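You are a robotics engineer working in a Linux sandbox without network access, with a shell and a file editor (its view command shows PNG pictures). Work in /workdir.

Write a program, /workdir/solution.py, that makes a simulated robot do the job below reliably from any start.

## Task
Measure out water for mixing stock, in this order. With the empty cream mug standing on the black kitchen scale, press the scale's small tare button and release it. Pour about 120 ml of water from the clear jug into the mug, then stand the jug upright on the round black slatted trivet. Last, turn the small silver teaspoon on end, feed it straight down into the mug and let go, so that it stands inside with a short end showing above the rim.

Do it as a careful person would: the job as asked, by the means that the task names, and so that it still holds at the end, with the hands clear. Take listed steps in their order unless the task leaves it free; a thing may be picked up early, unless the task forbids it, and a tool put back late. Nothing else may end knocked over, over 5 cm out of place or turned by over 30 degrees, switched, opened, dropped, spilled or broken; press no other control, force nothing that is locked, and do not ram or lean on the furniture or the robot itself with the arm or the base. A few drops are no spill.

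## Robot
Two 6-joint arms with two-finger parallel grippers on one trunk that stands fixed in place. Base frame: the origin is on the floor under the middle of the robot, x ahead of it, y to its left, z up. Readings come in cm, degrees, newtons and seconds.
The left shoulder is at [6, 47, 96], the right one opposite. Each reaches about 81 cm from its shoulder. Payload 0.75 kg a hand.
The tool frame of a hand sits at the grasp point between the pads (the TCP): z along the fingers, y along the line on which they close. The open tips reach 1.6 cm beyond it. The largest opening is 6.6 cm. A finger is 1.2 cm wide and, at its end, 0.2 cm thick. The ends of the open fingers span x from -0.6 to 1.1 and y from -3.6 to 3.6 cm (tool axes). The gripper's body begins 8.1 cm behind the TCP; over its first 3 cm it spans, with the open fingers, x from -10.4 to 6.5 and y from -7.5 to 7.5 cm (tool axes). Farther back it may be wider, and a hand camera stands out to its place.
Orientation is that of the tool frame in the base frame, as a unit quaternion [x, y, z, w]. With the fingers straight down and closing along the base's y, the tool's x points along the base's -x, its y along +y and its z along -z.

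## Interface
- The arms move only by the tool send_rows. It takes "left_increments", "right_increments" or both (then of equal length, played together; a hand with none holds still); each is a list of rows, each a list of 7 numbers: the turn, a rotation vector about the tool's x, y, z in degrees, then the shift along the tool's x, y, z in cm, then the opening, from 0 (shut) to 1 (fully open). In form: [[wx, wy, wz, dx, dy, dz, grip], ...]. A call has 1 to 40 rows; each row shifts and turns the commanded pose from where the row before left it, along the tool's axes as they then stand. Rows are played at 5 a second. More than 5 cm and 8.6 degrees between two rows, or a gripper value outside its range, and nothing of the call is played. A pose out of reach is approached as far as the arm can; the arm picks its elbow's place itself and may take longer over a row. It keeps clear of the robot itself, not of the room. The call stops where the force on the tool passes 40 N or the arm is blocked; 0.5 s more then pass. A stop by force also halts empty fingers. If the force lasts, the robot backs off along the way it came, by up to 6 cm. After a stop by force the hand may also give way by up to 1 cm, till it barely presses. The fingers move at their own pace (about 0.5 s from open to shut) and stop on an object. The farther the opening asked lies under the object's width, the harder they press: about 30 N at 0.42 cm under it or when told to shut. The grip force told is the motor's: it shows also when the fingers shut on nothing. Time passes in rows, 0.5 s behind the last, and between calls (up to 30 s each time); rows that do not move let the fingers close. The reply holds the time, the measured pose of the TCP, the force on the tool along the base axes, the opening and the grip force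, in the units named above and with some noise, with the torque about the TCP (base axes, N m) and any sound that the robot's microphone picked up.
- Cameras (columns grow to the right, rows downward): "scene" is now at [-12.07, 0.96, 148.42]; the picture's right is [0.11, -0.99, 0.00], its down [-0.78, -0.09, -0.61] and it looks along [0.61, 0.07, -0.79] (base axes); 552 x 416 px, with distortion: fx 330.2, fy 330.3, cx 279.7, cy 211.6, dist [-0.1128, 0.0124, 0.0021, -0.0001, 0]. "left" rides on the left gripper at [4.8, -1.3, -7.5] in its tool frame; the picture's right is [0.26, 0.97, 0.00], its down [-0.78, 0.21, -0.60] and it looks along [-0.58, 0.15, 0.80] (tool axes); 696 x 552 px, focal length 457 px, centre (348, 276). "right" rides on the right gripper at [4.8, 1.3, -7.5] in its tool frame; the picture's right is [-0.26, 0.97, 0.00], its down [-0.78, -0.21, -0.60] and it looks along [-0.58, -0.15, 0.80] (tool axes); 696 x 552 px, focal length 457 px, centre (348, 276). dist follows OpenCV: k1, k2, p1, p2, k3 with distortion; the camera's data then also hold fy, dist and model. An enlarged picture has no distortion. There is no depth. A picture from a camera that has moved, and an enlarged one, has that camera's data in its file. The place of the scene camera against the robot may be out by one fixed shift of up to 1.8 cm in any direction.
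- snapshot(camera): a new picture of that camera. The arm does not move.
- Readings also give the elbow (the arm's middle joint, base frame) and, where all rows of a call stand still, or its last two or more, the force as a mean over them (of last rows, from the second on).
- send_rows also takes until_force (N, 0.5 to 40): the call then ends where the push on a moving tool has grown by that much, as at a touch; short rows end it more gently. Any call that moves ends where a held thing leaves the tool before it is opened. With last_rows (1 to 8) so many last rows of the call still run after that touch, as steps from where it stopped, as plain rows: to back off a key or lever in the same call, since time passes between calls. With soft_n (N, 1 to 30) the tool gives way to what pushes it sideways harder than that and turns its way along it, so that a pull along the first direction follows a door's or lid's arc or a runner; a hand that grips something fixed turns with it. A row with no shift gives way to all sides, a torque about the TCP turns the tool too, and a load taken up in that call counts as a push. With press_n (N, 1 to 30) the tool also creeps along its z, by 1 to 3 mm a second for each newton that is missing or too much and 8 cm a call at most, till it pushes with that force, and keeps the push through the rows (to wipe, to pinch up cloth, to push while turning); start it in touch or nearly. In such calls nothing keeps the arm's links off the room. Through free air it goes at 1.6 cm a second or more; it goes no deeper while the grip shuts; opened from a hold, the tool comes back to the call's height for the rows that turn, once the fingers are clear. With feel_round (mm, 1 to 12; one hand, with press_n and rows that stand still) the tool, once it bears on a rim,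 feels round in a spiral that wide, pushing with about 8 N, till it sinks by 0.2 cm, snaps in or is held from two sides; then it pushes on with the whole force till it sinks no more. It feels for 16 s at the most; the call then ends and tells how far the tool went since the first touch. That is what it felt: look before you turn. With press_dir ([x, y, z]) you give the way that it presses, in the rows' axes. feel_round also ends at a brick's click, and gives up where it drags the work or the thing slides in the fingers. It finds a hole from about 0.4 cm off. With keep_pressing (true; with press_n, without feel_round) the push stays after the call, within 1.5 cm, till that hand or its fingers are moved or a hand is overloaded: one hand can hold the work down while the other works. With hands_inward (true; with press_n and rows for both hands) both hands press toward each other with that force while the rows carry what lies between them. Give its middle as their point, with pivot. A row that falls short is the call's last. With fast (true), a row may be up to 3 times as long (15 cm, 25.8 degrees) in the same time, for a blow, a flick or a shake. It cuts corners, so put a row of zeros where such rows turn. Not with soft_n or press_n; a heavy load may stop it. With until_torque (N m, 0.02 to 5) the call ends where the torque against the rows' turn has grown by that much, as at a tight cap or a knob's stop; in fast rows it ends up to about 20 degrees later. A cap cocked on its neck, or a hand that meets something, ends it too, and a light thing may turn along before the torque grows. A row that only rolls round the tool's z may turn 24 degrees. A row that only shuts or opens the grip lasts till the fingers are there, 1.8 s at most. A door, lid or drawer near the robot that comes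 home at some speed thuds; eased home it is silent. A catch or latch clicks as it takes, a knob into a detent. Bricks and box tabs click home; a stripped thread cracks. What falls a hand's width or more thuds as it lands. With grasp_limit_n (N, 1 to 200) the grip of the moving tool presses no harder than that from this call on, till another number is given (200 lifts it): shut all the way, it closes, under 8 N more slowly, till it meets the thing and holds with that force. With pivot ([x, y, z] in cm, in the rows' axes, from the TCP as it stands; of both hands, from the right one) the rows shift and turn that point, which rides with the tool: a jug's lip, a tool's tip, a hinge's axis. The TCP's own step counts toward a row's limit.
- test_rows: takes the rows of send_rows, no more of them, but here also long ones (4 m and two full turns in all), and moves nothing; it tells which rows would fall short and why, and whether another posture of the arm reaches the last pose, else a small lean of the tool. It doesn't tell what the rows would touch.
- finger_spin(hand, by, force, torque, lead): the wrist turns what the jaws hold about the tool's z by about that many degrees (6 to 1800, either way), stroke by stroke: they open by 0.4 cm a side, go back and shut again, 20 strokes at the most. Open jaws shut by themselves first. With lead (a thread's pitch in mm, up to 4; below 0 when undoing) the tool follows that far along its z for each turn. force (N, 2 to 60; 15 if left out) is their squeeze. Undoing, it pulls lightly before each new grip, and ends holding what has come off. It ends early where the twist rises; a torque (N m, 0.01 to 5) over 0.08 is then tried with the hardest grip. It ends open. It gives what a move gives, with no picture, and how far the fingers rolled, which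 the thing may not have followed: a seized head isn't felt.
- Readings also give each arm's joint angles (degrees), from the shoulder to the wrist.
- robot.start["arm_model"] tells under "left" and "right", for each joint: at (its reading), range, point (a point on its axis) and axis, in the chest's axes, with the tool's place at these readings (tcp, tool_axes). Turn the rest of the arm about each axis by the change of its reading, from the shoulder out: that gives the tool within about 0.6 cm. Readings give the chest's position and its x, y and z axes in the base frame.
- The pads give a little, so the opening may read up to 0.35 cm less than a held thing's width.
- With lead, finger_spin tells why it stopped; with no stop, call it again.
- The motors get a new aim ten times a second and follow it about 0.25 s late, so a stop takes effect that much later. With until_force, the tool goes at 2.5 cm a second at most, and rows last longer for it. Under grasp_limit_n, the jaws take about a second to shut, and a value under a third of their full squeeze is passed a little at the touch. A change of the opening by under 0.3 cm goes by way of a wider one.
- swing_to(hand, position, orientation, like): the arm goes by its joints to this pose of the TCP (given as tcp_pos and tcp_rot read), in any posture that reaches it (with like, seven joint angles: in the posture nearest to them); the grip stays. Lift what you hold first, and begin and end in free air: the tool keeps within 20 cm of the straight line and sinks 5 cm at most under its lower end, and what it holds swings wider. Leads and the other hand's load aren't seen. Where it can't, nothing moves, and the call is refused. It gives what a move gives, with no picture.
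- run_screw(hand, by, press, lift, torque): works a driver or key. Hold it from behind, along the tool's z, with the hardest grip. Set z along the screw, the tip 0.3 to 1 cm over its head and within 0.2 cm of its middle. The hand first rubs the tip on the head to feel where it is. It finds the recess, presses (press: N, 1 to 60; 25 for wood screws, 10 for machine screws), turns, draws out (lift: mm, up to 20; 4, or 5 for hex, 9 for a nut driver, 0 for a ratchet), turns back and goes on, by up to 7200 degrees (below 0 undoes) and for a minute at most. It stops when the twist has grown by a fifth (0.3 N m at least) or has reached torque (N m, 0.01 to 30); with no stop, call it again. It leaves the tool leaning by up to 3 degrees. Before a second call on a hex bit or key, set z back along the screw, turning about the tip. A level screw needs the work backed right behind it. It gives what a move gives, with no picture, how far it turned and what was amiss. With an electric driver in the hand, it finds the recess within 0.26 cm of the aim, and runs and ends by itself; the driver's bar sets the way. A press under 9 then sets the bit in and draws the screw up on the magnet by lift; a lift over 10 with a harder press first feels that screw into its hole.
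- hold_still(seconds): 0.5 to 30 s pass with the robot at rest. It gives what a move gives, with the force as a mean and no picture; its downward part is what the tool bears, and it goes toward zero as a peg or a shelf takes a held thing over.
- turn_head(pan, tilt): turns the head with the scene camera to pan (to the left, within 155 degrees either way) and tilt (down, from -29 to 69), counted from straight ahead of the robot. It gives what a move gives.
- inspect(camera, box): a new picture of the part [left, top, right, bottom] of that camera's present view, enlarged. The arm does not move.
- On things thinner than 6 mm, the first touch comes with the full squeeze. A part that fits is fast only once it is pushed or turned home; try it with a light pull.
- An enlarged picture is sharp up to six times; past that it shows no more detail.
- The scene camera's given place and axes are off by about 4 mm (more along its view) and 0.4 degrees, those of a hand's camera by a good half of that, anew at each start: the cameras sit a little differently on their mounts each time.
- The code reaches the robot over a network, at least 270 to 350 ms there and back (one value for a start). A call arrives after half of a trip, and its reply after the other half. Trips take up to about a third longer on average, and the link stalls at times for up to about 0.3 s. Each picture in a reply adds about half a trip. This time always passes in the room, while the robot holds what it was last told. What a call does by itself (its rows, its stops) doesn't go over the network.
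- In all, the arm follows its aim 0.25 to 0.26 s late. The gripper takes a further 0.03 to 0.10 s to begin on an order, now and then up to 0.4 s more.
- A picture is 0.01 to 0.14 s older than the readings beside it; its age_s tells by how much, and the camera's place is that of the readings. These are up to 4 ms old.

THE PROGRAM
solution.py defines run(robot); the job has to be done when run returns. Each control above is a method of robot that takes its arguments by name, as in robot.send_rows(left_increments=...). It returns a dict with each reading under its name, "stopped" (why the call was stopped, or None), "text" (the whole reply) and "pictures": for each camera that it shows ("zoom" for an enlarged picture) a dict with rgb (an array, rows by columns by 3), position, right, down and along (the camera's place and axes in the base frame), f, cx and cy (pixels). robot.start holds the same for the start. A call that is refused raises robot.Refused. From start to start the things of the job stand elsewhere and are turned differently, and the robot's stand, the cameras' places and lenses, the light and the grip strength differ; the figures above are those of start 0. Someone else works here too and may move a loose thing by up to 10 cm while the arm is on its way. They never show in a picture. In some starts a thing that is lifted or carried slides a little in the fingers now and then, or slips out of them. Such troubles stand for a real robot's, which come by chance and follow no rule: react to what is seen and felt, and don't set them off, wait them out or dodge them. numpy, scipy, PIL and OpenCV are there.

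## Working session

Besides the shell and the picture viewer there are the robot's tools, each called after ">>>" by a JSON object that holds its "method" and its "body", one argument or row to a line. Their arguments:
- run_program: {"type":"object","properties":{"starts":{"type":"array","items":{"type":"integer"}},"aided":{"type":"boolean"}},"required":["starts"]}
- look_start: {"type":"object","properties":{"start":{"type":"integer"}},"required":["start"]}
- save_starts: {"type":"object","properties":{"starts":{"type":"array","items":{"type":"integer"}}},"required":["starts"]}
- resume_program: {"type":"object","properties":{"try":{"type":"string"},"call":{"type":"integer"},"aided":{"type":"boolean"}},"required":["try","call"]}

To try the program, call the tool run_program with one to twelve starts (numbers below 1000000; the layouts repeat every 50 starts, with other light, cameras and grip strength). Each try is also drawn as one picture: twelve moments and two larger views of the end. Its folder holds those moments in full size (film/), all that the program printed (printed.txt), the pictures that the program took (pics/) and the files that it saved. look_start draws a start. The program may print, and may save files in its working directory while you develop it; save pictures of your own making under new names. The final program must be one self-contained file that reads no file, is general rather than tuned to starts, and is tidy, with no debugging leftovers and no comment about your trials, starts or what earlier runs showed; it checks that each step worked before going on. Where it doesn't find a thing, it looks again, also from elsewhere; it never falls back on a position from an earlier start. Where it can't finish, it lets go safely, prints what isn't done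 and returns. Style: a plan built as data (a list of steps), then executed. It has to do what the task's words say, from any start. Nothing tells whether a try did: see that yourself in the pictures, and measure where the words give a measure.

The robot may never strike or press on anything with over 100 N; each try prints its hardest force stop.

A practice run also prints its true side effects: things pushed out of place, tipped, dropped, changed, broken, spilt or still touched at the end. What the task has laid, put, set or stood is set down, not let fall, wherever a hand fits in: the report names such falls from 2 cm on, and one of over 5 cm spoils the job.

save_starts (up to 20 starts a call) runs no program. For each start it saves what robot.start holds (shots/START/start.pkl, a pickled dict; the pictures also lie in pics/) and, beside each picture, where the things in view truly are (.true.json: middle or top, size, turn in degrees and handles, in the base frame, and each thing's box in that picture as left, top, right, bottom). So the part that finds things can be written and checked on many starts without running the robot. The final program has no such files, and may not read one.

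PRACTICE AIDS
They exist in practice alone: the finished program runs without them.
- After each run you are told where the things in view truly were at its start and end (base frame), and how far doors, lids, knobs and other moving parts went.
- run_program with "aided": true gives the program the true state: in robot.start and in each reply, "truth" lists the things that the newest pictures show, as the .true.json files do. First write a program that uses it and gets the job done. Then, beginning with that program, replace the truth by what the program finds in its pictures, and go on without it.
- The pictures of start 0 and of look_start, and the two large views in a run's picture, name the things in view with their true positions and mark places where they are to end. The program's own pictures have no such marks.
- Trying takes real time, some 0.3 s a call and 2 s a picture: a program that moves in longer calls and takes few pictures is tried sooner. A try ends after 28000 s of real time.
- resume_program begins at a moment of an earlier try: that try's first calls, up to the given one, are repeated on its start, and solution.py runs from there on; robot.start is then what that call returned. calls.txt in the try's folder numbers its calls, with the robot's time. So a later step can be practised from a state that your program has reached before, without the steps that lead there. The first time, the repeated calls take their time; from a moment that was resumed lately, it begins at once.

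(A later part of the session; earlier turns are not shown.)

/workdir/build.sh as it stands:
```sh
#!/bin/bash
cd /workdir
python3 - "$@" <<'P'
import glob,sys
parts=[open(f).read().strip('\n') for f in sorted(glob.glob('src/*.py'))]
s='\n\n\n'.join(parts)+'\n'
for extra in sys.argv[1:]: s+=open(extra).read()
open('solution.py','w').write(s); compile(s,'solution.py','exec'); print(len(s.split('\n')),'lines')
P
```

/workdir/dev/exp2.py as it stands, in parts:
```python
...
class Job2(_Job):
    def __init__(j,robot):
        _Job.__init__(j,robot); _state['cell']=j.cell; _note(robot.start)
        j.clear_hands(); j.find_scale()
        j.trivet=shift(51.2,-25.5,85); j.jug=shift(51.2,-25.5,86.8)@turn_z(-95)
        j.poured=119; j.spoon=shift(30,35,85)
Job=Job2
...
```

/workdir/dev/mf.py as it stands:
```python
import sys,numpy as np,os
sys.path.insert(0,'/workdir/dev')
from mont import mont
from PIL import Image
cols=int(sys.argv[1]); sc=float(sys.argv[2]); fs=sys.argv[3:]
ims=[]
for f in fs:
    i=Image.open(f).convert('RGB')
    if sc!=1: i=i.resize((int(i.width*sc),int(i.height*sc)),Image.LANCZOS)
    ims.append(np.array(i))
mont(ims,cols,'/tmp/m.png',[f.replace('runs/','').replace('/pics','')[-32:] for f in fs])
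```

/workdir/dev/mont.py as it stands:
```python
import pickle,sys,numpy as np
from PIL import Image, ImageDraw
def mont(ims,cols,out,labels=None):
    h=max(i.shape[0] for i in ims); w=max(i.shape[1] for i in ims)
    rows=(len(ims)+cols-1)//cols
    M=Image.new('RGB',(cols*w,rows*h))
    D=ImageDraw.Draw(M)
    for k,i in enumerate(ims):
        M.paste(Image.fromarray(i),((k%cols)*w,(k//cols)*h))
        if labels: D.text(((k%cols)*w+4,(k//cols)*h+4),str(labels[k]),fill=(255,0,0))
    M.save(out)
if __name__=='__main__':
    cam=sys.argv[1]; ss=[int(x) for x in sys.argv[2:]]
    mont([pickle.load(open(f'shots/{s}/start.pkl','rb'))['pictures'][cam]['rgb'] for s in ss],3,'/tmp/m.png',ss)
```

```bash
cd /workdir; grep -l "does not reach the bottom" runs/0*/log.txt; grep -c "does not reach the bottom" $(grep -l "does not reach the bottom" runs/0*/log.txt); sed -i 's/j.trivet=shift(51.2,-25.5,85); j.jug=shift(51.2,-25.5,86.8)/j.trivet=shift(58.4,-27.8,85); j.jug=shift(58.4,-27.8,86.8)/; s/j.poured=119/j.poured=117/' dev/exp2.py; cat dev/exp2.py; ./build.sh dev/tail.py dev/exp2.py
```

```text
runs/024_start36/log.txt
3

_Job=Job
class Job2(_Job):
    def __init__(j,robot):
        _Job.__init__(j,robot); _state['cell']=j.cell; _note(robot.start)
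        j.clear_hands(); j.find_scale()
        j.trivet=shift(58.4,-27.8,85); j.jug=shift(58.4,-27.8,86.8)@turn_z(-95)
        j.poured=117; j.spoon=shift(30,35,85)
Job=Job2
PLAN[:]=PLAN[6:]
1407 lines
```

>>> {"method": "resume_program", "body": {
  "try": "044_start134",
  "call": 196,
  "aided": true
}}

```text
start 134: the program ran to its end; ended at 556 s after 210 calls; force stops 0; side effects: none; picture: runs/045_start134/film.png
truly, at the start (base frame, cm): kitchen scale tare button middle [25.4, 0.2, 86.9], slid to -0.0 (shut 0.0, open 0.2); water jug middle [37.1, -15.1, 92.2], turned 101.0 degrees; mug middle [35.8, 3.9, 91.5], turned -90.0 degrees; trivet middle [58.4, -27.8, 85.9], turned -166.0 degrees; teaspoon middle [28.1, 23.0, 85.7], turned -170.0 degrees; heat knob middle [48.0, 35.8, 88.2], turned to -0.0 degrees (shut 0.0, open -250.0); kitchen scale middle [34.0, 5.7, 85.9], turned -90.0 degrees; cooking pot middle [65.0, 35.0, 97.3], turned -105.0 degrees; shrimp middle [65.0, 34.4, 93.6], turned -89.0 degrees; tomato piece middle [64.4, 32.5, 93.2], turned -165.0 degrees; onion piece middle [66.5, 38.1, 93.1], turned -111.0 degrees; tomato piece middle [66.9, 38.9, 93.2], turned -129.0 degrees
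truly, at the end (base frame, cm): kitchen scale tare button middle [25.4, 0.2, 86.9], slid to -0.0 (shut 0.0, open 0.2); water jug middle [58.1, -27.9, 94.0], turned -98.0 degrees; mug middle [35.8, 3.9, 91.5], turned -90.0 degrees; trivet middle [58.4, -27.8, 85.9], turned -166.0 degrees; teaspoon middle [35.9, 8.3, 94.1], turned -73.0 degrees; mug top [35.8, 5.7, 87.5], turned -90.0 degrees; heat knob middle [48.0, 35.8, 88.2], turned to -0.0 degrees (shut 0.0, open -250.0); cooking pot middle [65.0, 35.0, 97.3], turned -105.0 degrees; sponge middle [59.0, -65.0, 92.6]
truly, parts that move: kitchen scale tare button slides from 0 (shut) to 2 (open) mm: -0 at the start, -0 to 2 on the way, -0 at the end; heat knob turns from 0 (shut) to -250 (open) degrees: -0 at the start, -0 to -0 on the way, -0 at the end; packet drawer slides from 0 (shut) to 330 (open) mm: 0 at the start, 0 to 0 on the way, 0 at the end
Could not find the teaspoon: the teaspoon was not found.
Could not find the teaspoon: the teaspoon was not found.
Could not find the teaspoon: the teaspoon was not found.
Could not find the teaspoon: the teaspoon was not found.
Done, with 117 g of water in the mug.
```

```bash
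cd /workdir; cut -c1-250 runs/045_start134/log.txt | grep -v " rows " | head -120
```

```text
[  4 325.6] fit#0 panel m=0.74 at [33.6  5.6 86.1] yaw -0 lean 0 moved [-0.4 -0.4  1.1] [ 0.   0.  -0.2]  | 
[  5 325.6] fit#1 mug m=0.43 at [35.4  5.6 86.8] yaw -0 lean 0 moved [-0.  0.  0.] [0. 0. 0.]  | mug:[35.8, 3.9, 91.5] yaw -90.0 tilt 0 z [86.8, 96.3]
[  5 325.6] === find the teaspoon
[  6 325.6] fit#2 panel m=0.76 at [33.6  5.6 85. ] yaw -0 lean 0 moved [-0. -0.  0.] [0. 0. 0.]  | 
[  7 325.6] fit#3 mug m=0.44 at [35.4  5.6 86.8] yaw -0 lean 0 moved [-0. -0.  0.] [0. 0. 0.]  | mug:[35.8, 3.9, 91.5] yaw -90.0 tilt 0 z [86.8, 96.3]
[  9 325.6] fit#4 spoon m=-0.08 at [30.2 34.9 85. ] yaw -0 lean 0 moved [ 0.2 -0.1  0. ] [ 0.   0.  -0.3] ctr [30.2 34.9 85.7] | teaspoon:[36.8, 16.5, 86.5] yaw 91.0 tilt 171 z [84.7, 88.3]
[ 10 325.6] fit#5 spoon m=0.46 at [36.  15.9 85.9] yaw 93 lean 11 moved [-0.1 -0.1  0. ] [ 0.5  0.  -2.6] ctr [36.  16.1 86.6] | teaspoon:[36.8, 16.5, 86.5] yaw 91.0 tilt 171 z [84.7, 88.3]
[ 11 325.6] fit#6 spoon m=0.35 at [22.2  5.4 85. ] yaw -96 lean 0 moved [ 0.6 -0.2  0. ] [ 0.   0.  -0.3] ctr [22.2  5.4 85.7] | teaspoon:[36.8, 16.5, 86.5] yaw 91.0 tilt 171 z [84.7, 88.3]
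[ 12 325.6] fit#7 spoon m=0.25 at [45.9 18.2 85. ] yaw 102 lean 0 moved [0.2 0.1 0. ] [0.  0.  0.1] ctr [45.9 18.2 85.7] | teaspoon:[36.8, 16.5, 86.5] yaw 91.0 tilt 171 z [84.7, 88.3]
[ 13 325.6] fit#8 spoon m=0.21 at [39.8 20.8 85. ] yaw -107 lean 0 moved [-0.3 -0.8  0. ] [ 0.   0.  -4.4] ctr [39.8 20.8 85.7] | teaspoon:[36.8, 16.5, 86.5] yaw 91.0 tilt 171 z [84.7, 88.3]
[ 14 325.6] fit#9 spoon m=0.22 at [49.1 12.5 85. ] yaw 104 lean 0 moved [-0. -0.  0.] [0.  0.  2.1] ctr [49.1 12.5 85.7] | teaspoon:[36.8, 16.5, 86.5] yaw 91.0 tilt 171 z [84.7, 88.3]
[ 18 341.8] fit#10 spoon m=0.17 at [48.5  3.9 85. ] yaw -125 lean 0 moved [2.9 2.1 0. ] [0.  0.  2.2] ctr [48.5  3.9 85.7] | teaspoon:[36.8, 16.5, 86.5] yaw 91.0 tilt 171 z [84.7, 88.3]
[ 19 341.8] fit#11 spoon m=0.14 at [51.8 45.7 85. ] yaw -101 lean 0 moved [-0.3  1.1  0. ] [0. 0. 4.] ctr [51.8 45.7 85.7] | teaspoon:[36.8, 16.5, 86.5] yaw 91.0 tilt 171 z [84.7, 88.3]
[ 20 341.8] fit#12 spoon m=0.47 at [36.8 16.2 85. ] yaw 103 lean 0 moved [ 0.1 -0.4  0. ] [ 0.   0.  -2.4] ctr [36.8 16.2 85.7] | teaspoon:[36.8, 16.5, 86.5] yaw 91.0 tilt 171 z [84.7, 88.3]
[ 21 341.8] fit#13 spoon m=0.14 at [49.  39.8 85. ] yaw -125 lean 0 moved [-0.9 -0.1  0. ] [ 0.   0.  -4.7] ctr [49.  39.8 85.7] | teaspoon:[36.8, 16.5, 86.5] yaw 91.0 tilt 171 z [84.7, 88.3]
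[ 22 341.8] fit#14 spoon m=0.04 at [46.6 11.2 85. ] yaw 149 lean 0 moved [0.2 0.3 0. ] [ 0.   0.  -1.5] ctr [46.6 11.2 85.7] | teaspoon:[36.8, 16.5, 86.5] yaw 91.0 tilt 171 z [84.7, 88.3]
[ 23 341.8] fit#15 spoon m=0.34 at [64.7 22.6 85. ] yaw -175 lean 0 moved [0.4 0.9 0. ] [0.  0.  4.6] ctr [64.7 22.6 85.7] | teaspoon:[36.8, 16.5, 86.5] yaw 91.0 tilt 171 z [84.7, 88.3]
[ 24 341.8] fit#16 spoon m=0.22 at [51.3 50.1 85. ] yaw -98 lean 0 moved [-1.6  0.5  0. ] [ 0.   0.  -0.2] ctr [51.3 50.1 85.7] | teaspoon:[36.8, 16.5, 86.5] yaw 91.0 tilt 171 z [84.7, 88.3]
[ 28 350.4] fit#17 spoon m=0.14 at [49.  45.7 85. ] yaw -101 lean 0 moved [-3.1  1.1  0. ] [0.  0.  3.7] ctr [49.  45.7 85.7] | teaspoon:[36.8, 16.5, 86.5] yaw 91.0 tilt 171 z [84.7, 88.3]
[ 29 350.4] fit#18 spoon m=0.19 at [48.3  3.5 85. ] yaw -124 lean 0 moved [2.7 1.8 0. ] [0.  0.  3.1] ctr [48.3  3.5 85.7] | teaspoon:[36.8, 16.5, 86.5] yaw 91.0 tilt 171 z [84.7, 88.3]
[ 30 350.4] fit#19 spoon m=0.46 at [36.7 16.1 85. ] yaw 102 lean 0 moved [ 0.1 -0.5  0. ] [ 0.   0.  -2.8] ctr [36.7 16.1 85.7] | teaspoon:[36.8, 16.5, 86.5] yaw 91.0 tilt 171 z [84.7, 88.3]
[ 31 350.4] fit#20 spoon m=0.17 at [48.9 39.6 85. ] yaw -126 lean 0 moved [-1. -0.  0.] [ 0.   0.  -5.7] ctr [48.9 39.6 85.7] | teaspoon:[36.8, 16.5, 86.5] yaw 91.0 tilt 171 z [84.7, 88.3]
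[ 32 350.4] fit#21 spoon m=0.18 at [48.5  8.5 85. ] yaw -68 lean 0 moved [ 2.8 -0.1  0. ] [ 0.   0.  -0.1] ctr [48.5  8.5 85.7] | teaspoon:[36.8, 16.5, 86.5] yaw 91.0 tilt 171 z [84.7, 88.3]
[ 33 350.4] fit#22 spoon m=0.28 at [57.4 47.2 85. ] yaw -137 lean 0 moved [0.8 0.1 0. ] [0. 0. 6.] ctr [57.4 47.2 85.7] | teaspoon:[36.8, 16.5, 86.5] yaw 91.0 tilt 171 z [84.7, 88.3]
[ 34 350.4] fit#23 spoon m=0.13 at [40.8 -4.8 85. ] yaw 52 lean 0 moved [ 0.4 -0.9  0. ] [0. 0. 7.] ctr [40.8 -4.8 85.7] | teaspoon:[36.8, 16.5, 86.5] yaw 91.0 tilt 171 z [84.7, 88.3]
[ 38 359.0] fit#24 spoon m=0.10 at [46.5  1.8 85. ] yaw 67 lean 0 moved [ 0.7 -0.4  0. ] [0.  0.  6.9] ctr [46.5  1.8 85.7] | teaspoon:[36.8, 16.5, 86.5] yaw 91.0 tilt 171 z [84.7, 88.3]
[ 39 359.0] fit#25 spoon m=0.17 at [49.3 45.9 85. ] yaw -105 lean 0 moved [-2.8  1.   0. ] [ 0.   0.  -0.4] ctr [49.3 45.9 85.7] | teaspoon:[36.8, 16.5, 86.5] yaw 91.0 tilt 171 z [84.7, 88.3]
[ 40 359.0] fit#26 spoon m=0.34 at [36.7 16.2 85. ] yaw 117 lean 0 moved [-2.7 -0.9  0. ] [  0.    0.  -17.7] ctr [36.7 16.2 85.7] | teaspoon:[36.8, 16.5, 86.5] yaw 91.0 tilt 171 z [84.7, 88.3]
[ 41 359.0] fit#27 spoon m=0.19 at [46.9 39.5 85. ] yaw -110 lean 0 moved [-2.5  0.1  0. ] [ 0.   0.  10.3] ctr [46.9 39.5 85.7] | teaspoon:[36.8, 16.5, 86.5] yaw 91.0 tilt 171 z [84.7, 88.3]
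[ 42 359.0] fit#28 spoon m=0.10 at [47.  11.4 85. ] yaw 156 lean 0 moved [0.3 0.  0. ] [ 0.   0.  -1.4] ctr [47.  11.4 85.7] | teaspoon:[36.8, 16.5, 86.5] yaw 91.0 tilt 171 z [84.7, 88.3]
[ 43 359.0] fit#29 spoon m=0.27 at [62.  22.2 85. ] yaw -180 lean 0 moved [0.4 0.3 0. ] [0. 0. 8.] ctr [62.  22.2 85.7] | teaspoon:[36.8, 16.5, 86.5] yaw 91.0 tilt 171 z [84.7, 88.3]
[ 44 359.0] fit#30 spoon m=0.11 at [40.8 -4.6 85. ] yaw 51 lean 0 moved [ 0.4 -0.7  0. ] [0.  0.  6.1] ctr [40.8 -4.6 85.7] | teaspoon:[36.8, 16.5, 86.5] yaw 91.0 tilt 171 z [84.7, 88.3]
[ 45 359.0] weigh 129
[ 45 359.0] TROUBLE the teaspoon was not found
[ 45 359.0] === find the teaspoon
[ 46 359.0] fit#31 panel m=0.74 at [33.7  5.7 84.9] yaw -0 lean 0 moved [ 0.1  0.1 -0.1] [ 0.  0. -0.]  | 
[ 47 359.0] fit#32 mug m=0.46 at [35.5  5.7 86.8] yaw -0 lean 0 moved [-0.  0.  0.] [0. 0. 0.]  | mug:[35.8, 3.9, 91.5] yaw -90.0 tilt 0 z [86.8, 96.3]
[ 49 359.0] fit#33 spoon m=-0.09 at [30.  35.2 85. ] yaw -0 lean 0 moved [-0.   0.2  0. ] [ 0.  0. -0.] ctr [30.  35.2 85.7] | teaspoon:[36.8, 16.5, 86.5] yaw 91.0 tilt 171 z [84.7, 88.3]
[ 50 359.0] fit#34 spoon m=0.47 at [36.1 16.  85.9] yaw 93 lean 11 moved [-0.1 -0.1  0. ] [ 0.5 -0.  -2.6] ctr [36.1 16.2 86.6] | teaspoon:[36.8, 16.5, 86.5] yaw 91.0 tilt 171 z [84.7, 88.3]
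[ 51 359.0] fit#35 spoon m=0.33 at [22.3  5.9 85. ] yaw 93 lean 0 moved [-0.4 -0.3  0. ] [0. 0. 3.] ctr [22.3  5.9 85.7] | teaspoon:[36.8, 16.5, 86.5] yaw 91.0 tilt 171 z [84.7, 88.3]
[ 52 359.0] fit#36 spoon m=0.27 at [45.9 19.  85. ] yaw 102 lean 0 moved [ 0.2 -0.2  0. ] [0.  0.  0.2] ctr [45.9 19.  85.7] | teaspoon:[36.8, 16.5, 86.5] yaw 91.0 tilt 171 z [84.7, 88.3]
[ 53 359.0] fit#37 spoon m=0.22 at [40.  20.8 85. ] yaw -107 lean 0 moved [ 0.3 -0.3  0. ] [ 0.   0.  -4.4] ctr [40.  20.8 85.7] | teaspoon:[36.8, 16.5, 86.5] yaw 91.0 tilt 171 z [84.7, 88.3]
[ 54 359.0] fit#38 spoon m=0.26 at [21.  -0.3 85. ] yaw -96 lean 0 moved [-0.2  0.   0. ] [0.  0.  6.6] ctr [21.  -0.3 85.7] | teaspoon:[36.8, 16.5, 86.5] yaw 91.0 tilt 171 z [84.7, 88.3]
[ 58 378.9] fit#39 spoon m=0.16 at [48.6  3.9 85. ] yaw -125 lean 0 moved [2.7 2.1 0. ] [0.  0.  2.2] ctr [48.6  3.9 85.7] | teaspoon:[36.8, 16.5, 86.5] yaw 91.0 tilt 171 z [84.7, 88.3]
[ 59 378.9] fit#40 spoon m=0.16 at [49.  45.9 85. ] yaw -101 lean 0 moved [-3.4  0.5  0. ] [0.  0.  3.9] ctr [49.  45.9 85.7] | teaspoon:[36.8, 16.5, 86.5] yaw 91.0 tilt 171 z [84.7, 88.3]
[ 60 378.9] fit#41 spoon m=0.47 at [36.8 16.2 85. ] yaw 103 lean 0 moved [ 0.2 -0.4  0. ] [ 0.   0.  -2.4] ctr [36.8 16.2 85.7] | teaspoon:[36.8, 16.5, 86.5] yaw 91.0 tilt 171 z [84.7, 88.3]
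[ 61 378.9] fit#42 spoon m=0.26 at [50.9 40.6 85. ] yaw -119 lean 0 moved [ 0.5 -0.   0. ] [0.  0.  0.5] ctr [50.9 40.6 85.7] | teaspoon:[36.8, 16.5, 86.5] yaw 91.0 tilt 171 z [84.7, 88.3]
[ 62 378.9] fit#43 spoon m=0.07 at [46.8 11.  85. ] yaw 149 lean 0 moved [0.2 0.1 0. ] [ 0.  0. -1.] ctr [46.8 11.  85.7] | teaspoon:[36.8, 16.5, 86.5] yaw 91.0 tilt 171 z [84.7, 88.3]
[ 63 378.9] fit#44 spoon m=0.05 at [46.9 37.2 85. ] yaw 49 lean 0 moved [-0.5  0.6  0. ] [0.  0.  3.8] ctr [46.9 37.2 85.7] | teaspoon:[36.8, 16.5, 86.5] yaw 91.0 tilt 171 z [84.7, 88.3]
[ 64 378.9] fit#45 spoon m=0.27 at [62.1 22.1 85. ] yaw -180 lean 0 moved [0.2 0.3 0. ] [0.  0.  7.9] ctr [62.1 22.1 85.7] | teaspoon:[36.8, 16.5, 86.5] yaw 91.0 tilt 171 z [84.7, 88.3]
[ 68 387.7] fit#46 spoon m=0.10 at [47.5  2.5 85. ] yaw 56 lean 0 moved [2.4 1.4 0. ] [0.  0.  3.5] ctr [47.5  2.5 85.7] | teaspoon:[36.8, 16.5, 86.5] yaw 91.0 tilt 171 z [84.7, 88.3]
[ 69 387.7] fit#47 spoon m=0.24 at [52.1 46.1 85. ] yaw -98 lean 0 moved [-0.1  1.5  0. ] [0. 0. 7.] ctr [52.1 46.1 85.7] | teaspoon:[36.8, 16.5, 86.5] yaw 91.0 tilt 171 z [84.7, 88.3]
[ 70 387.7] fit#48 spoon m=0.47 at [36.8 16.1 85. ] yaw 102 lean 0 moved [ 0.1 -0.5  0. ] [ 0.   0.  -2.8] ctr [36.8 16.1 85.7] | teaspoon:[36.8, 16.5, 86.5] yaw 91.0 tilt 171 z [84.7, 88.3]
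[ 71 387.7] fit#49 spoon m=0.17 at [48.8 39.6 85. ] yaw -126 lean 0 moved [-1.4 -0.3  0. ] [ 0.  0. -6.] ctr [48.8 39.6 85.7] | teaspoon:[36.8, 16.5, 86.5] yaw 91.0 tilt 171 z [84.7, 88.3]
[ 72 387.7] fit#50 spoon m=0.15 at [47.1 10.  85. ] yaw 148 lean 0 moved [ 0.4 -0.1  0. ] [ 0.   0.  -2.2] ctr [47.1 10.  85.7] | teaspoon:[36.8, 16.5, 86.5] yaw 91.0 tilt 171 z [84.7, 88.3]
[ 73 387.7] fit#51 spoon m=0.19 at [52.  50.4 85. ] yaw -99 lean 0 moved [-1.1  0.8  0. ] [ 0.   0.  -1.6] ctr [52.  50.4 85.7] | teaspoon:[36.8, 16.5, 86.5] yaw 91.0 tilt 171 z [84.7, 88.3]
[ 74 387.7] fit#52 spoon m=0.14 at [40.8 -4.8 85. ] yaw 51 lean 0 moved [ 0.4 -0.9  0. ] [0.  0.  6.5] ctr [40.8 -4.8 85.7] | teaspoon:[36.8, 16.5, 86.5] yaw 91.0 tilt 171 z [84.7, 88.3]
[ 78 396.3] fit#53 spoon m=0.09 at [46.4  2.  85. ] yaw 64 lean 0 moved [ 0.5 -0.1  0. ] [0.  0.  3.7] ctr [46.4  2.  85.7] | teaspoon:[36.8, 16.5, 86.5] yaw 91.0 tilt 171 z [84.7, 88.3]
[ 79 396.3] fit#54 spoon m=0.28 at [52.  46.1 85. ] yaw -98 lean 0 moved [-0.1  1.4  0. ] [0.  0.  6.7] ctr [52.  46.1 85.7] | teaspoon:[36.8, 16.5, 86.5] yaw 91.0 tilt 171 z [84.7, 88.3]
[ 80 396.3] fit#55 spoon m=0.36 at [36.8 16.  85. ] yaw 117 lean 0 moved [-2.6 -1.1  0. ] [  0.    0.  -18.4] ctr [36.8 16.  85.7] | teaspoon:[36.8, 16.5, 86.5] yaw 91.0 tilt 171 z [84.7, 88.3]
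[ 81 396.3] fit#56 spoon m=0.21 at [47.  39.7 85. ] yaw -109 lean 0 moved [-2.9 -0.1  0. ] [ 0.   0.  10.5] ctr [47.  39.7 85.7] | teaspoon:[36.8, 16.5, 86.5] yaw 91.0 tilt 171 z [84.7, 88.3]
[ 82 396.3] fit#57 spoon m=0.33 at [64.8 22.7 85. ] yaw -175 lean 0 moved [-0.   0.8  0. ] [0. 0. 5.] ctr [64.8 22.7 85.7] | teaspoon:[36.8, 16.5, 86.5] yaw 91.0 tilt 171 z [84.7, 88.3]
[ 83 396.3] fit#58 spoon m=0.08 at [46.9 11.5 85. ] yaw 155 lean 0 moved [0.3 0.1 0. ] [ 0.   0.  -2.4] ctr [46.9 11.5 85.7] | teaspoon:[36.8, 16.5, 86.5] yaw 91.0 tilt 171 z [84.7, 88.3]
[ 84 396.3] fit#59 spoon m=0.13 at [40.9 -4.6 85. ] yaw 52 lean 0 moved [ 0.3 -0.7  0. ] [0.  0.  6.8] ctr [40.9 -4.6 85.7] | teaspoon:[36.8, 16.5, 86.5] yaw 91.0 tilt 171 z [84.7, 88.3]
[ 85 396.3] weigh 129
[ 85 396.3] TROUBLE the teaspoon was not found
[ 85 396.3] === find the teaspoon
[ 86 396.3] fit#60 panel m=0.73 at [33.7  5.7 85. ] yaw -0 lean 0 moved [ 0. -0. -0.] [ 0.  0. -0.]  | 
[ 87 396.3] fit#61 mug m=0.46 at [35.5  5.6 86.8] yaw -0 lean 0 moved [-0. -0.  0.] [0. 0. 0.]  | mug:[35.8, 3.9, 91.5] yaw -90.0 tilt 0 z [86.8, 96.3]
[ 89 396.3] fit#62 spoon m=-0.09 at [29.8 35.4 85. ] yaw 1 lean 0 moved [-0.2  0.4  0. ] [0.  0.  0.9] ctr [29.8 35.4 85.7] | teaspoon:[36.8, 16.5, 86.5] yaw 91.0 tilt 171 z [84.7, 88.3]
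[ 90 396.3] fit#63 spoon m=0.46 at [36.1 16.1 85.9] yaw 93 lean 11 moved [-0.1 -0.1 -0. ] [ 0.5  0.  -2.6] ctr [36.1 16.2 86.6] | teaspoon:[36.8, 16.5, 86.5] yaw 91.0 tilt 171 z [84.7, 88.3]
[ 91 396.3] fit#64 spoon m=0.29 at [22.3  5.5 85. ] yaw -97 lean 0 moved [ 0.6 -0.2  0. ] [ 0.  0. -1.] ctr [22.3  5.5 85.7] | teaspoon:[36.8, 16.5, 86.5] yaw 91.0 tilt 171 z [84.7, 88.3]
[ 92 396.3] fit#65 spoon m=0.27 at [45.9 19.  85. ] yaw 102 lean 0 moved [ 0.2 -0.1  0. ] [0.  0.  0.1] ctr [45.9 19.  85.7] | teaspoon:[36.8, 16.5, 86.5] yaw 91.0 tilt 171 z [84.7, 88.3]
[ 93 396.3] fit#66 spoon m=0.22 at [39.9 20.9 85. ] yaw -106 lean 0 moved [ 0.2 -0.3  0. ] [ 0.   0.  -4.1] ctr [39.9 20.9 85.7] | teaspoon:[36.8, 16.5, 86.5] yaw 91.0 tilt 171 z [84.7, 88.3]
[ 94 396.3] fit#67 spoon m=0.33 at [23.   9.2 85. ] yaw 89 lean 0 moved [ 0.3 -1.5  0. ] [ 0.   0.  -0.7] ctr [23.   9.2 85.7] | teaspoon:[36.8, 16.5, 86.5] yaw 91.0 tilt 171 z [84.7, 88.3]
[ 98 416.1] fit#68 spoon m=0.06 at [47.5  2.5 85. ] yaw 55 lean 0 moved [2.1 1.1 0. ] [0.  0.  2.9] ctr [47.5  2.5 85.7] | teaspoon:[36.8, 16.5, 86.5] yaw 91.0 tilt 171 z [84.7, 88.3]
[ 99 416.1] fit#69 spoon m=0.20 at [52.  46.1 85. ] yaw -100 lean 0 moved [-0.4  0.7  0. ] [0. 0. 5.] ctr [52.  46.1 85.7] | teaspoon:[36.8, 16.5, 86.5] yaw 91.0 tilt 171 z [84.7, 88.3]
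[100 416.1] fit#70 spoon m=0.18 at [48.6 39.1 85. ] yaw -124 lean 0 moved [-0.8  0.   0. ] [ 0.   0.  -4.2] ctr [48.6 39.1 85.7] | teaspoon:[36.8, 16.5, 86.5] yaw 91.0 tilt 171 z [84.7, 88.3]
[101 416.1] fit#71 spoon m=0.47 at [36.8 16.3 85. ] yaw 103 lean 0 moved [ 0.2 -0.4  0. ] [ 0.   0.  -2.3] ctr [36.8 16.3 85.7] | teaspoon:[36.8, 16.5, 86.5] yaw 91.0 tilt 171 z [84.7, 88.3]
[102 416.1] fit#72 spoon m=0.09 at [45.6 12.6 85. ] yaw 139 lean 0 moved [-1.   1.7  0. ] [  0.    0.  -10.8] ctr [45.6 12.6 85.7] | teaspoon:[36.8, 16.5, 86.5] yaw 91.0 tilt 171 z [84.7, 88.3]
[103 416.1] fit#73 spoon m=0.27 at [61.9 22.2 85. ] yaw -180 lean 0 moved [0.  0.3 0. ] [0.  0.  7.7] ctr [61.9 22.2 85.7] | teaspoon:[36.8, 16.5, 86.5] yaw 91.0 tilt 171 z [84.7, 88.3]
[104 416.1] fit#74 spoon m=0.38 at [18.  26.5 85. ] yaw -93 lean 0 moved [ 0.3 -0.1  0. ] [ 0.   0.  -2.9] ctr [18.  26.5 85.7] | teaspoon:[36.8, 16.5, 86.5] yaw 91.0 tilt 171 z [84.7, 88.3]
[108 424.9] fit#75 spoon m=0.10 at [47.6  2.6 85. ] yaw 56 lean 0 moved [2.5 1.5 0. ] [0.  0.  3.2] ctr [47.6  2.6 85.7] | teaspoon:[36.8, 16.5, 86.5] yaw 91.0 tilt 171 z [84.7, 88.3]
[109 424.9] fit#76 spoon m=0.21 at [52.1 45.9 85. ] yaw -98 lean 0 moved [-0.   1.3  0. ] [0.  0.  7.5] ctr [52.1 45.9 85.7] | teaspoon:[36.8, 16.5, 86.5] yaw 91.0 tilt 171 z [84.7, 88.3]
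[110 424.9] fit#77 spoon m=0.46 at [36.8 16.1 85. ] yaw 102 lean 0 moved [ 0.1 -0.5  0. ] [ 0.   0.  -2.8] ctr [36.8 16.1 85.7] | teaspoon:[36.8, 16.5, 86.5] yaw 91.0 tilt 171 z [84.7, 88.3]
[111 424.9] fit#78 spoon m=0.18 at [49.  39.7 85. ] yaw -125 lean 0 moved [-1.1 -0.2  0. ] [ 0.   0.  -4.6] ctr [49.  39.7 85.7] | teaspoon:[36.8, 16.5, 86.5] yaw 91.0 tilt 171 z [84.7, 88.3]
[112 424.9] fit#79 spoon m=0.20 at [48.4  8.7 85. ] yaw -63 lean 0 moved [2.5 0.1 0. ] [0.  0.  4.6] ctr [48.4  8.7 85.7] | teaspoon:[36.8, 16.5, 86.5] yaw 91.0 tilt 171 z [84.7, 88.3]
[113 424.9] fit#80 spoon m=0.18 at [52.  50.2 85. ] yaw -99 lean 0 moved [-1.2  0.6  0. ] [ 0.   0.  -1.9] ctr [52.  50.2 85.7] | teaspoon:[36.8, 16.5, 86.5] yaw 91.0 tilt 171 z [84.7, 88.3]
[114 424.9] fit#81 spoon m=0.14 at [40.9 -4.8 85. ] yaw 53 lean 0 moved [ 0.5 -0.9  0. ] [0.  0.  7.6] ctr [40.9 -4.8 85.7] | teaspoon:[36.8, 16.5, 86.5] yaw 91.0 tilt 171 z [84.7, 88.3]
[118 433.9] fit#82 spoon m=0.10 at [47.8  2.  85. ] yaw -126 lean 0 moved [ 1.9 -0.2  0. ] [0.  0.  1.5] ctr [47.8  2.  85.7] | teaspoon:[36.8, 16.5, 86.5] yaw 91.0 tilt 171 z [84.7, 88.3]
[119 433.9] fit#83 spoon m=0.28 at [52.  46.2 85. ] yaw -98 lean 0 moved [-0.1  1.6  0. ] [0.  0.  6.9] ctr [52.  46.2 85.7] | teaspoon:[36.8, 16.5, 86.5] yaw 91.0 tilt 171 z [84.7, 88.3]
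[120 433.9] fit#84 spoon m=0.35 at [36.7 16.2 85. ] yaw 117 lean 0 moved [-2.7 -0.9  0. ] [  0.    0.  -17.6] ctr [36.7 16.2 85.7] | teaspoon:[36.8, 16.5, 86.5] yaw 91.0 tilt 171 z [84.7, 88.3]
[121 433.9] fit#85 spoon m=0.20 at [47.1 39.9 85. ] yaw -110 lean 0 moved [-2.6  0.3  0. ] [ 0.  0. 10.] ctr [47.1 39.9 85.7] | teaspoon:[36.8, 16.5, 86.5] yaw 91.0 tilt 171 z [84.7, 88.3]
[122 433.9] fit#86 spoon m=0.16 at [47.4 11.2 85. ] yaw 160 lean 0 moved [ 0.5 -0.2  0. ] [0.  0.  2.6] ctr [47.4 11.2 85.7] | teaspoon:[36.8, 16.5, 86.5] yaw 91.0 tilt 171 z [84.7, 88.3]
[123 433.9] fit#87 spoon m=0.27 at [62.  22.2 85. ] yaw -180 lean 0 moved [0.4 0.1 0. ] [0.  0.  7.9] ctr [62.  22.2 85.7] | teaspoon:[36.8, 16.5, 86.5] yaw 91.0 tilt 171 z [84.7, 88.3]
[124 433.9] fit#88 spoon m=0.07 at [39.4 -3.1 85. ] yaw 24 lean 0 moved [-1.   0.3  0. ] [  0.    0.  -13.9] ctr [39.4 -3.1 85.7] | teaspoon:[36.8, 16.5, 86.5] yaw 91.0 tilt 171 z [84.7, 88.3]
[125 433.9] weigh 129
[125 433.9] TROUBLE the teaspoon was not found
[125 433.9] === find the teaspoon
[126 433.9] fit#89 panel m=0.74 at [33.7  5.7 85. ] yaw -0 lean 0 moved [-0.  0.  0.] [0. 0. 0.]  | 
[127 433.9] fit#90 mug m=0.47 at [35.4  5.7 86.8] yaw -0 lean 0 moved [-0.  0.  0.] [0. 0. 0.]  | mug:[35.8, 3.9, 91.5] yaw -90.0 tilt 0 z [86.8, 96.3]
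[129 433.9] fit#91 spoon m=-0.08 at [29.7 35.  85. ] yaw -0 lean 0 moved [-0.3 -0.   0. ] [ 0.   0.  -0.5] ctr [29.7 35.  85.7] | teaspoon:[36.8, 16.5, 86.5] yaw 91.0 tilt 171 z [84.7, 88.3]
[130 433.9] fit#92 spoon m=0.46 at [36.1 16.  85.9] yaw 93 lean 11 moved [-0.1  0.4 -0. ] [ 0.5  0.  -2.4] ctr [36.1 16.2 86.6] | teaspoon:[36.8, 16.5, 86.5] yaw 91.0 tilt 171 z [84.7, 88.3]
[131 433.9] fit#93 spoon m=0.41 at [22.7  5.9 85. ] yaw 91 lean 0 moved [-0.  -0.7  0. ] [0.  0.  1.6] ctr [22.7  5.9 85.7] | teaspoon:[36.8, 16.5, 86.5] yaw 91.0 tilt 171 z [84.7, 88.3]
[132 433.9] fit#94 spoon m=0.24 at [45.9 19.2 85. ] yaw 102 lean 0 moved [0.1 0.1 0. ] [0.  0.  0.4] ctr [45.9 19.2 85.7] | teaspoon:[36.8, 16.5, 86.5] yaw 91.0 tilt 171 z [84.7, 88.3]
[133 433.9] fit#95 spoon m=0.23 at [39.2 20.1 85.8] yaw -112 lean 6 moved [0.  0.5 0. ] [-0.4  0.  -3.8] ctr [39.3 20.2 86.5] | teaspoon:[36.8, 16.5, 86.5] yaw 91.0 tilt 171 z [84.7, 88.3]
[134 433.9] fit#96 spoon m=0.39 at [22.7  2.7 85. ] yaw -93 lean 0 moved [1. 1. 0.] [0.  0.  3.6] ctr [22.7  2.7 85.7] | teaspoon:[36.8, 16.5, 86.5] yaw 91.0 tilt 171 z [84.7, 88.3]
[138 454.2] fit#97 spoon m=0.16 at [48.6  4.  85. ] yaw -125 lean 0 moved [2.7 1.9 0. ] [0.  0.  2.6] ctr [48.6  4.  85.7] | teaspoon:[36.8, 16.5, 86.5] yaw 91.0 tilt 171 z [84.7, 88.3]
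[139 454.2] fit#98 spoon m=0.16 at [49.  45.8 85. ] yaw -101 lean 0 moved [-3.1  1.2  0. ] [0. 0. 4.] ctr [49.  45.8 85.7] | teaspoon:[36.8, 16.5, 86.5] yaw 91.0 tilt 171 z [84.7, 88.3]
[140 454.2] fit#99 spoon m=0.46 at [36.8 16.2 85. ] yaw 103 lean 0 moved [ 0.2 -0.4  0. ] [ 0.   0.  -2.3] ctr [36.8 16.2 85.7] | teaspoon:[36.8, 16.5, 86.5] yaw 91.0 tilt 171 z [84.7, 88.3]
[141 454.2] fit#100 spoon m=0.21 at [46.9 39.  85. ] yaw -108 lean 0 moved [-2.5 -0.1  0. ] [ 0.   0.  12.4] ctr [46.9 39.  85.7] | teaspoon:[36.8, 16.5, 86.5] yaw 91.0 tilt 171 z [84.7, 88.3]
[142 454.2] fit#101 spoon m=0.07 at [46.8 10.9 85. ] yaw 149 lean 0 moved [-0.1  0.3  0. ] [ 0.   0.  -1.3] ctr [46.8 10.9 85.7] | teaspoon:[36.8, 16.5, 86.5] yaw 91.0 tilt 171 z [84.7, 88.3]
[143 454.2] fit#102 spoon m=0.25 at [61.8 22.2 85. ] yaw -180 lean 0 moved [0.1 0.3 0. ] [0.  0.  7.8] ctr [61.8 22.2 85.7] | teaspoon:[36.8, 16.5, 86.5] yaw 91.0 tilt 171 z [84.7, 88.3]
[144 454.2] fit#103 spoon m=0.21 at [52.  50.1 85. ] yaw -100 lean 0 moved [-1.2  0.4  0. ] [ 0.   0.  -2.1] ctr [52.  50.1 85.7] | teaspoon:[36.8, 16.5, 86.5] yaw 91.0 tilt 171 z [84.7, 88.3]
[148 463.5] fit#104 spoon m=0.18 at [48.3  3.4 85. ] yaw -125 lean 0 moved [2.7 1.8 0. ] [0.  0.  2.7] ctr [48.3  3.4 85.7] | teaspoon:[36.8, 16.5, 86.5] yaw 91.0 tilt 171 z [84.7, 88.3]
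[149 463.5] fit#105 spoon m=0.26 at [52.  45.9 85. ] yaw -98 lean 0 moved [-0.1  1.3  0. ] [0.  0.  7.5] ctr [52.  45.9 85.7] | teaspoon:[36.8, 16.5, 86.5] yaw 91.0 tilt 171 z [84.7, 88.3]
[150 463.5] fit#106 spoon m=0.45 at [36.8 16.2 85. ] yaw 103 lean 0 moved [ 0.1 -0.4  0. ] [ 0.   0.  -2.3] ctr [36.8 16.2 85.7] | teaspoon:[36.8, 16.5, 86.5] yaw 91.0 tilt 171 z [84.7, 88.3]
[151 463.5] fit#107 spoon m=0.18 at [48.6 39.2 85. ] yaw -126 lean 0 moved [-1.  -0.2  0. ] [ 0.   0.  -5.7] ctr [48.6 39.2 85.7] | teaspoon:[36.8, 16.5, 86.5] yaw 91.0 tilt 171 z [84.7, 88.3]
[152 463.5] fit#108 spoon m=0.18 at [48.3  8.9 85. ] yaw -63 lean 0 moved [ 2.7 -0.   0. ] [0.  0.  4.9] ctr [48.3  8.9 85.7] | teaspoon:[36.8, 16.5, 86.5] yaw 91.0 tilt 171 z [84.7, 88.3]
[153 463.5] fit#109 spoon m=0.12 at [40.8 -4.8 85. ] yaw 51 lean 0 moved [ 0.2 -0.9  0. ] [0.  0.  6.1] ctr [40.8 -4.8 85.7] | teaspoon:[36.8, 16.5, 86.5] yaw 91.0 tilt 171 z [84.7, 88.3]
```

View /workdir/runs/045_start134/film.png

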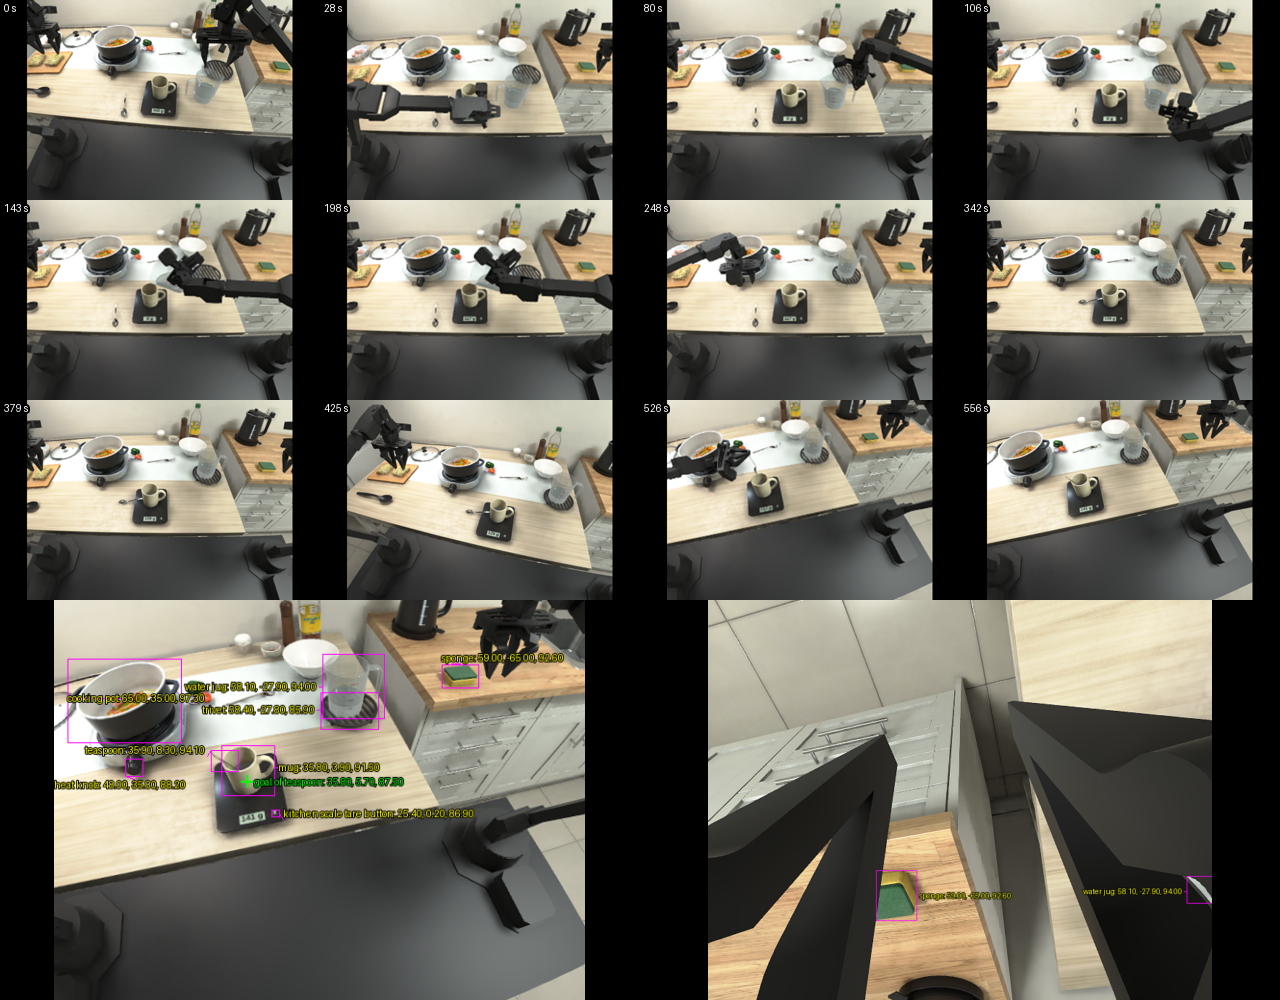

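```bash
cd /workdir; cut -c1-230 runs/045_start134/log.txt | awk '/^\[1[6-9][0-9]|^\[2[0-9][0-9]/' | tail -75; python3 dev/mf.py 3 1 runs/045_start134/fit005_spoon.jpg runs/045_start134/fit012_spoon.jpg $(ls runs/045_start134/fit*_spoon.jpg | tail -7 | head -4)
```

```text
[160 472.4] fit#113 spoon m=0.37 at [36.7 16.3 85. ] yaw 117 lean 0 moved [-2.7 -0.9  0. ] [  0.    0.  -17.8] ctr [36.7 16.3 85.7] | teaspoon:[36.8, 16.5, 86.5] yaw 91.0 tilt 171 z [84.7, 88.3]
[161 472.4] fit#114 spoon m=0.17 at [48.7 39.6 85. ] yaw -125 lean 0 moved [-1.2 -0.3  0. ] [ 0.   0.  -5.2] ctr [48.7 39.6 85.7] | teaspoon:[36.8, 16.5, 86.5] yaw 91.0 tilt 171 z [84.7, 88.3]
[162 472.4] fit#115 spoon m=0.15 at [47.4 11.2 85. ] yaw 160 lean 0 moved [ 0.5 -0.2  0. ] [0.  0.  2.5] ctr [47.4 11.2 85.7] | teaspoon:[36.8, 16.5, 86.5] yaw 91.0 tilt 171 z [84.7, 88.3]
[163 472.4] fit#116 spoon m=0.30 at [63.9 22.7 85. ] yaw -175 lean 0 moved [0.3 0.8 0. ] [0. 0. 5.] ctr [63.9 22.7 85.7] | teaspoon:[36.8, 16.5, 86.5] yaw 91.0 tilt 171 z [84.7, 88.3]
[164 472.4] fit#117 spoon m=0.11 at [40.7 -4.5 85. ] yaw 49 lean 0 moved [ 0.1 -0.6  0. ] [0.  0.  4.2] ctr [40.7 -4.5 85.7] | teaspoon:[36.8, 16.5, 86.5] yaw 91.0 tilt 171 z [84.7, 88.3]
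[165 472.4] weigh 129
[165 472.4] TROUBLE the teaspoon was not found
[165 472.4] === find the teaspoon
[166 472.4] fit#118 panel m=0.73 at [33.7  5.6 85. ] yaw -0 lean 0 moved [ 0. -0.  0.] [0. 0. 0.]  | 
[167 472.4] fit#119 mug m=0.46 at [35.4  5.6 86.8] yaw -0 lean 0 moved [-0. -0.  0.] [0. 0. 0.]  | mug:[35.8, 3.9, 91.5] yaw -90.0 tilt 0 z [86.8, 96.3]
[169 472.4] fit#120 spoon m=-0.08 at [29.7 34.9 85. ] yaw -0 lean 0 moved [-0.3 -0.1  0. ] [ 0.   0.  -0.5] ctr [29.7 34.9 85.7] | teaspoon:[36.8, 16.5, 86.5] yaw 91.0 tilt 171 z [84.7, 88.3]
[170 472.4] fit#121 spoon m=0.48 at [36.1 16.  85.9] yaw 93 lean 11 moved [-0.1 -0.1  0. ] [ 0.5 -0.  -2.7] ctr [36.1 16.2 86.6] | teaspoon:[36.8, 16.5, 86.5] yaw 91.0 tilt 171 z [84.7, 88.3]
[170 472.4] === pick up the teaspoon
[171 493.1]   left rows 23 pos [36.8, 11.7, 96.73] F [2.6, -4.2, 5.2] w 4.49 q [40.4, 18.5, 0.0, 85.3, 21.5, 71.2, 126.0]  
[172 494.2]   left rows 1 pos [36.6, 11.6, 96.35] F [3.5, -2.0, 6.0] w 4.49 q [40.4, 18.6, 0.0, 86.2, 22.3, 70.4, 125.6]  
[173 494.2] fit#122 spoon m=0.53 at [36.5 15.6 86. ] yaw 91 lean 11 moved [ 0.2 -0.4  0. ] [ 0.2 -0.2 -2.2] ctr [36.5 15.8 86.7] | teaspoon:[36.8, 16.5, 86.5] yaw 91.0 tilt 171 z [84.7, 88.3]
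[174 497.0]   left rows 5 pos [36.83, 11.01, 91.47] F [3.6, -2.7, 7.2] w 4.49 q [40.7, 23.2, 0.0, 88.7, 23.3, 64.7, 121.2]  
[175 497.0] fit#123 spoon m=0.43 at [36.5 15.7 86. ] yaw 91 lean 11 moved [ 0.   0.1 -0. ] [-0.1  0.2 -0.1] ctr [36.5 15.9 86.7] | teaspoon:[36.8, 16.5, 86.5] yaw 91.0 tilt 171 z [84.7, 88.3]
[176 499.1]   left rows 2 pos [36.74, 11.17, 89.72] F [2.9, -3.4, 6.2] w 2.79 q [40.8, 24.1, 0.0, 91.0, 23.8, 61.5, 119.6]  
[177 503.9]   left rows 20 pos [36.81, 11.1, 88.93] F [-0.3, 2.1, 9.3] w 2.73 q [40.6, 24.6, 0.0, 91.8, 24.6, 59.9, 118.7]  
[178 505.6]   left rows 3 pos [36.86, 11.15, 88.8] F [2.3, -1.9, 7.1] w 0.82 q [40.5, 24.8, 0.0, 91.8, 24.6, 59.9, 118.6]  
[179 508.2]   left rows 8 pos [36.52, 11.59, 91.44] F [-1.1, 1.4, -9.6] w 0.82 q [40.5, 23.2, 0.0, 88.6, 22.7, 66.7, 122.1]  
[179 508.2] === turn the teaspoon on end
[180 513.7]   left rows 23 pos [33.51, 27.77, 102.83] F [6.9, -1.1, 0.9] w 0.8 q [-0.8, 12.1, 0.0, 132.4, 90.0, 101.3, 33.6]  
[180 513.7] === stand the teaspoon in the mug
[181 517.3]   left rows 14 pos [35.6, 7.55, 112.72] F [-11.6, 9.1, -2.1] w 0.8 q [32.2, 9.3, 0.0, 109.9, 111.3, 70.6, 54.4]  
[182 518.6]   left rows 2 pos [35.84, 6.91, 111.46] F [-4.1, 2.7, 3.5] w 0.8 q [33.0, 11.3, 0.0, 109.8, 112.6, 70.5, 51.8]  
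[183 519.7]   left rows 1 pos [35.66, 6.85, 111.36] F [2.8, -1.3, 5.5] w 0.8 q [33.1, 11.8, 0.0, 109.8, 112.8, 71.5, 51.3]  
[184 520.9]   left rows 1 pos [35.52, 6.92, 110.88] F [6.8, -3.8, 2.4] w 0.8 q [33.1, 11.8, 0.0, 110.4, 112.6, 71.4, 51.8]  
[185 520.9] fit#124 mug m=0.46 at [35.4  5.6 86.8] yaw -90 lean 0 moved [-0.  0.  0.] [0. 0. 0.]  | mug:[35.8, 3.9, 91.5] yaw -90.0 tilt 0 z [86.8, 96.3]
[186 520.9] fit#125 spoon m=0.15 at [ 36.7   4.7 106.3] yaw -60 lean 93 moved [ 1.1 -0.4  0.3] [ 1.2  3.5 -2.1] ctr [ 36.6   5.4 106.3] | teaspoon:[35.3, 5.5, 104.9] yaw 47.0 tilt 92 z [97.9, 112.0]
[186 520.9] fit#126 spoon m=0.59 at [ 34.5   6.3 105.8] yaw 165 lean 90 moved [-0.7 -0.5 -0.2] [ 0.3  0.3 -0.9] ctr [ 34.5   5.6 105.8] | teaspoon:[35.3, 5.5, 104.9] yaw 47.0 tilt 92 z [97.9, 112.0]
[187 524.1]   left rows 2 pos [36.09, 7.49, 110.72] F [-10.3, 5.0, -3.2] w 0.8 q [32.0, 11.8, 0.0, 110.4, 111.8, 71.7, 51.9]  
[188 525.2]   left rows 1 pos [36.27, 7.59, 111.21] F [-8.9, 3.1, -3.0] w 0.8 q [31.6, 11.8, 0.0, 109.6, 111.5, 72.2, 51.7]  
[189 526.2]   left rows 1 pos [36.27, 7.63, 111.46] F [-8.7, 5.6, -2.0] w 0.8 q [31.6, 11.8, 0.0, 109.6, 111.9, 72.5, 51.2]  
[190 526.2] fit#127 mug m=0.43 at [35.5  5.6 86.8] yaw -90 lean 0 moved [0. 0. 0.] [0. 0. 0.]  | mug:[35.8, 3.9, 91.5] yaw -90.0 tilt 0 z [86.8, 96.3]
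[191 526.2] fit#128 spoon m=0.13 at [ 35.7   5.  106.4] yaw -73 lean 92 moved [ 0.2 -0.3  0. ] [-0.6  2.  -0.3] ctr [ 35.7   5.7 106.4] | teaspoon:[36.2, 6.1, 105.6] yaw 23.0 tilt 91 z [98.5, 112.7]
[191 526.2] fit#129 spoon m=0.65 at [ 35.3   6.9 106.3] yaw -26 lean 90 moved [-0.  -0.1 -0. ] [-0.3  0.2  0.1] ctr [ 35.4   6.2 106.3] | teaspoon:[36.2, 6.1, 105.6] yaw 23.0 tilt 91 z [98.5, 112.7]
[192 529.9]   left rows 5 pos [36.47, 7.42, 109.62] F [2.9, -2.6, 6.3] w 0.8 q [31.6, 14.4, 0.0, 110.1, 113.0, 74.2, 46.9]  
[193 529.9] weigh 117
[194 532.1]   left rows 4 pos [36.2, 7.56, 107.0] F [3.0, -1.6, 5.7] w 0.8 q [31.7, 16.8, 0.0, 112.3, 113.7, 75.6, 44.5]  
[195 532.1] weigh 117
[196 534.4]   left rows 4 pos [36.37, 7.52, 104.35] F [3.2, -1.9, 5.9] w 0.8 q [31.7, 20.1, 0.0, 113.3, 114.9, 77.0, 40.3]  
[197 534.4] weigh 117
[198 536.8]   left rows 5 pos [36.23, 7.61, 101.21] F [3.4, -2.1, 5.0] w 0.8 q [31.6, 24.4, 0.0, 114.3, 115.7, 79.5, 35.3]  
[199 536.8] weigh 118
[200 538.4]   left rows 1 pos [36.31, 7.62, 100.59] F [-3.8, 1.8, 4.8] w 0.8 q [31.6, 25.3, 0.0, 114.4, 115.9, 79.8, 34.8]  
[201 538.4] weigh 117
[202 540.0]   left rows 1 pos [36.3, 7.6, 100.34] F [-6.7, 5.6, 3.5] w 0.8 q [31.6, 25.7, 0.0, 114.4, 116.0, 80.2, 34.2]  
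[203 540.0] weigh 117
[204 541.6]   left rows 1 pos [36.32, 7.59, 100.21] F [-6.8, 5.2, 5.5] w 0.8 q [31.6, 26.0, 0.0, 114.3, 116.2, 80.3, 33.9]  
[205 541.6] weigh 299
[206 544.3]   left rows 3 pos [36.33, 7.58, 100.21] F [0.2, 0.4, -1.3] w 2.98 q [31.6, 26.1, 0.0, 114.3, 116.2, 80.4, 33.9]  
[207 545.8]   left rows 3 pos [36.41, 7.58, 101.43] F [-2.4, 0.8, -9.1] w 2.98 q [31.6, 23.9, 0.0, 114.1, 115.3, 78.6, 38.0]  
[208 548.0]   left rows 7 pos [37.49, 16.32, 103.2] F [12.9, -4.6, -7.0] w 2.98 q [18.3, 18.0, 0.0, 120.1, 105.5, 87.4, 40.1]  
[209 555.5]   left rows 33 pos [27.68, 45.38, 116.78] F [-0.2, -1.6, -10.4] w 2.98 q [3.4, -23.0, 0.0, 91.9, 1.0, 111.1, 3.6]  
[209 555.5] === confirm that the teaspoon is in the mug
[210 555.5] weigh 141
```

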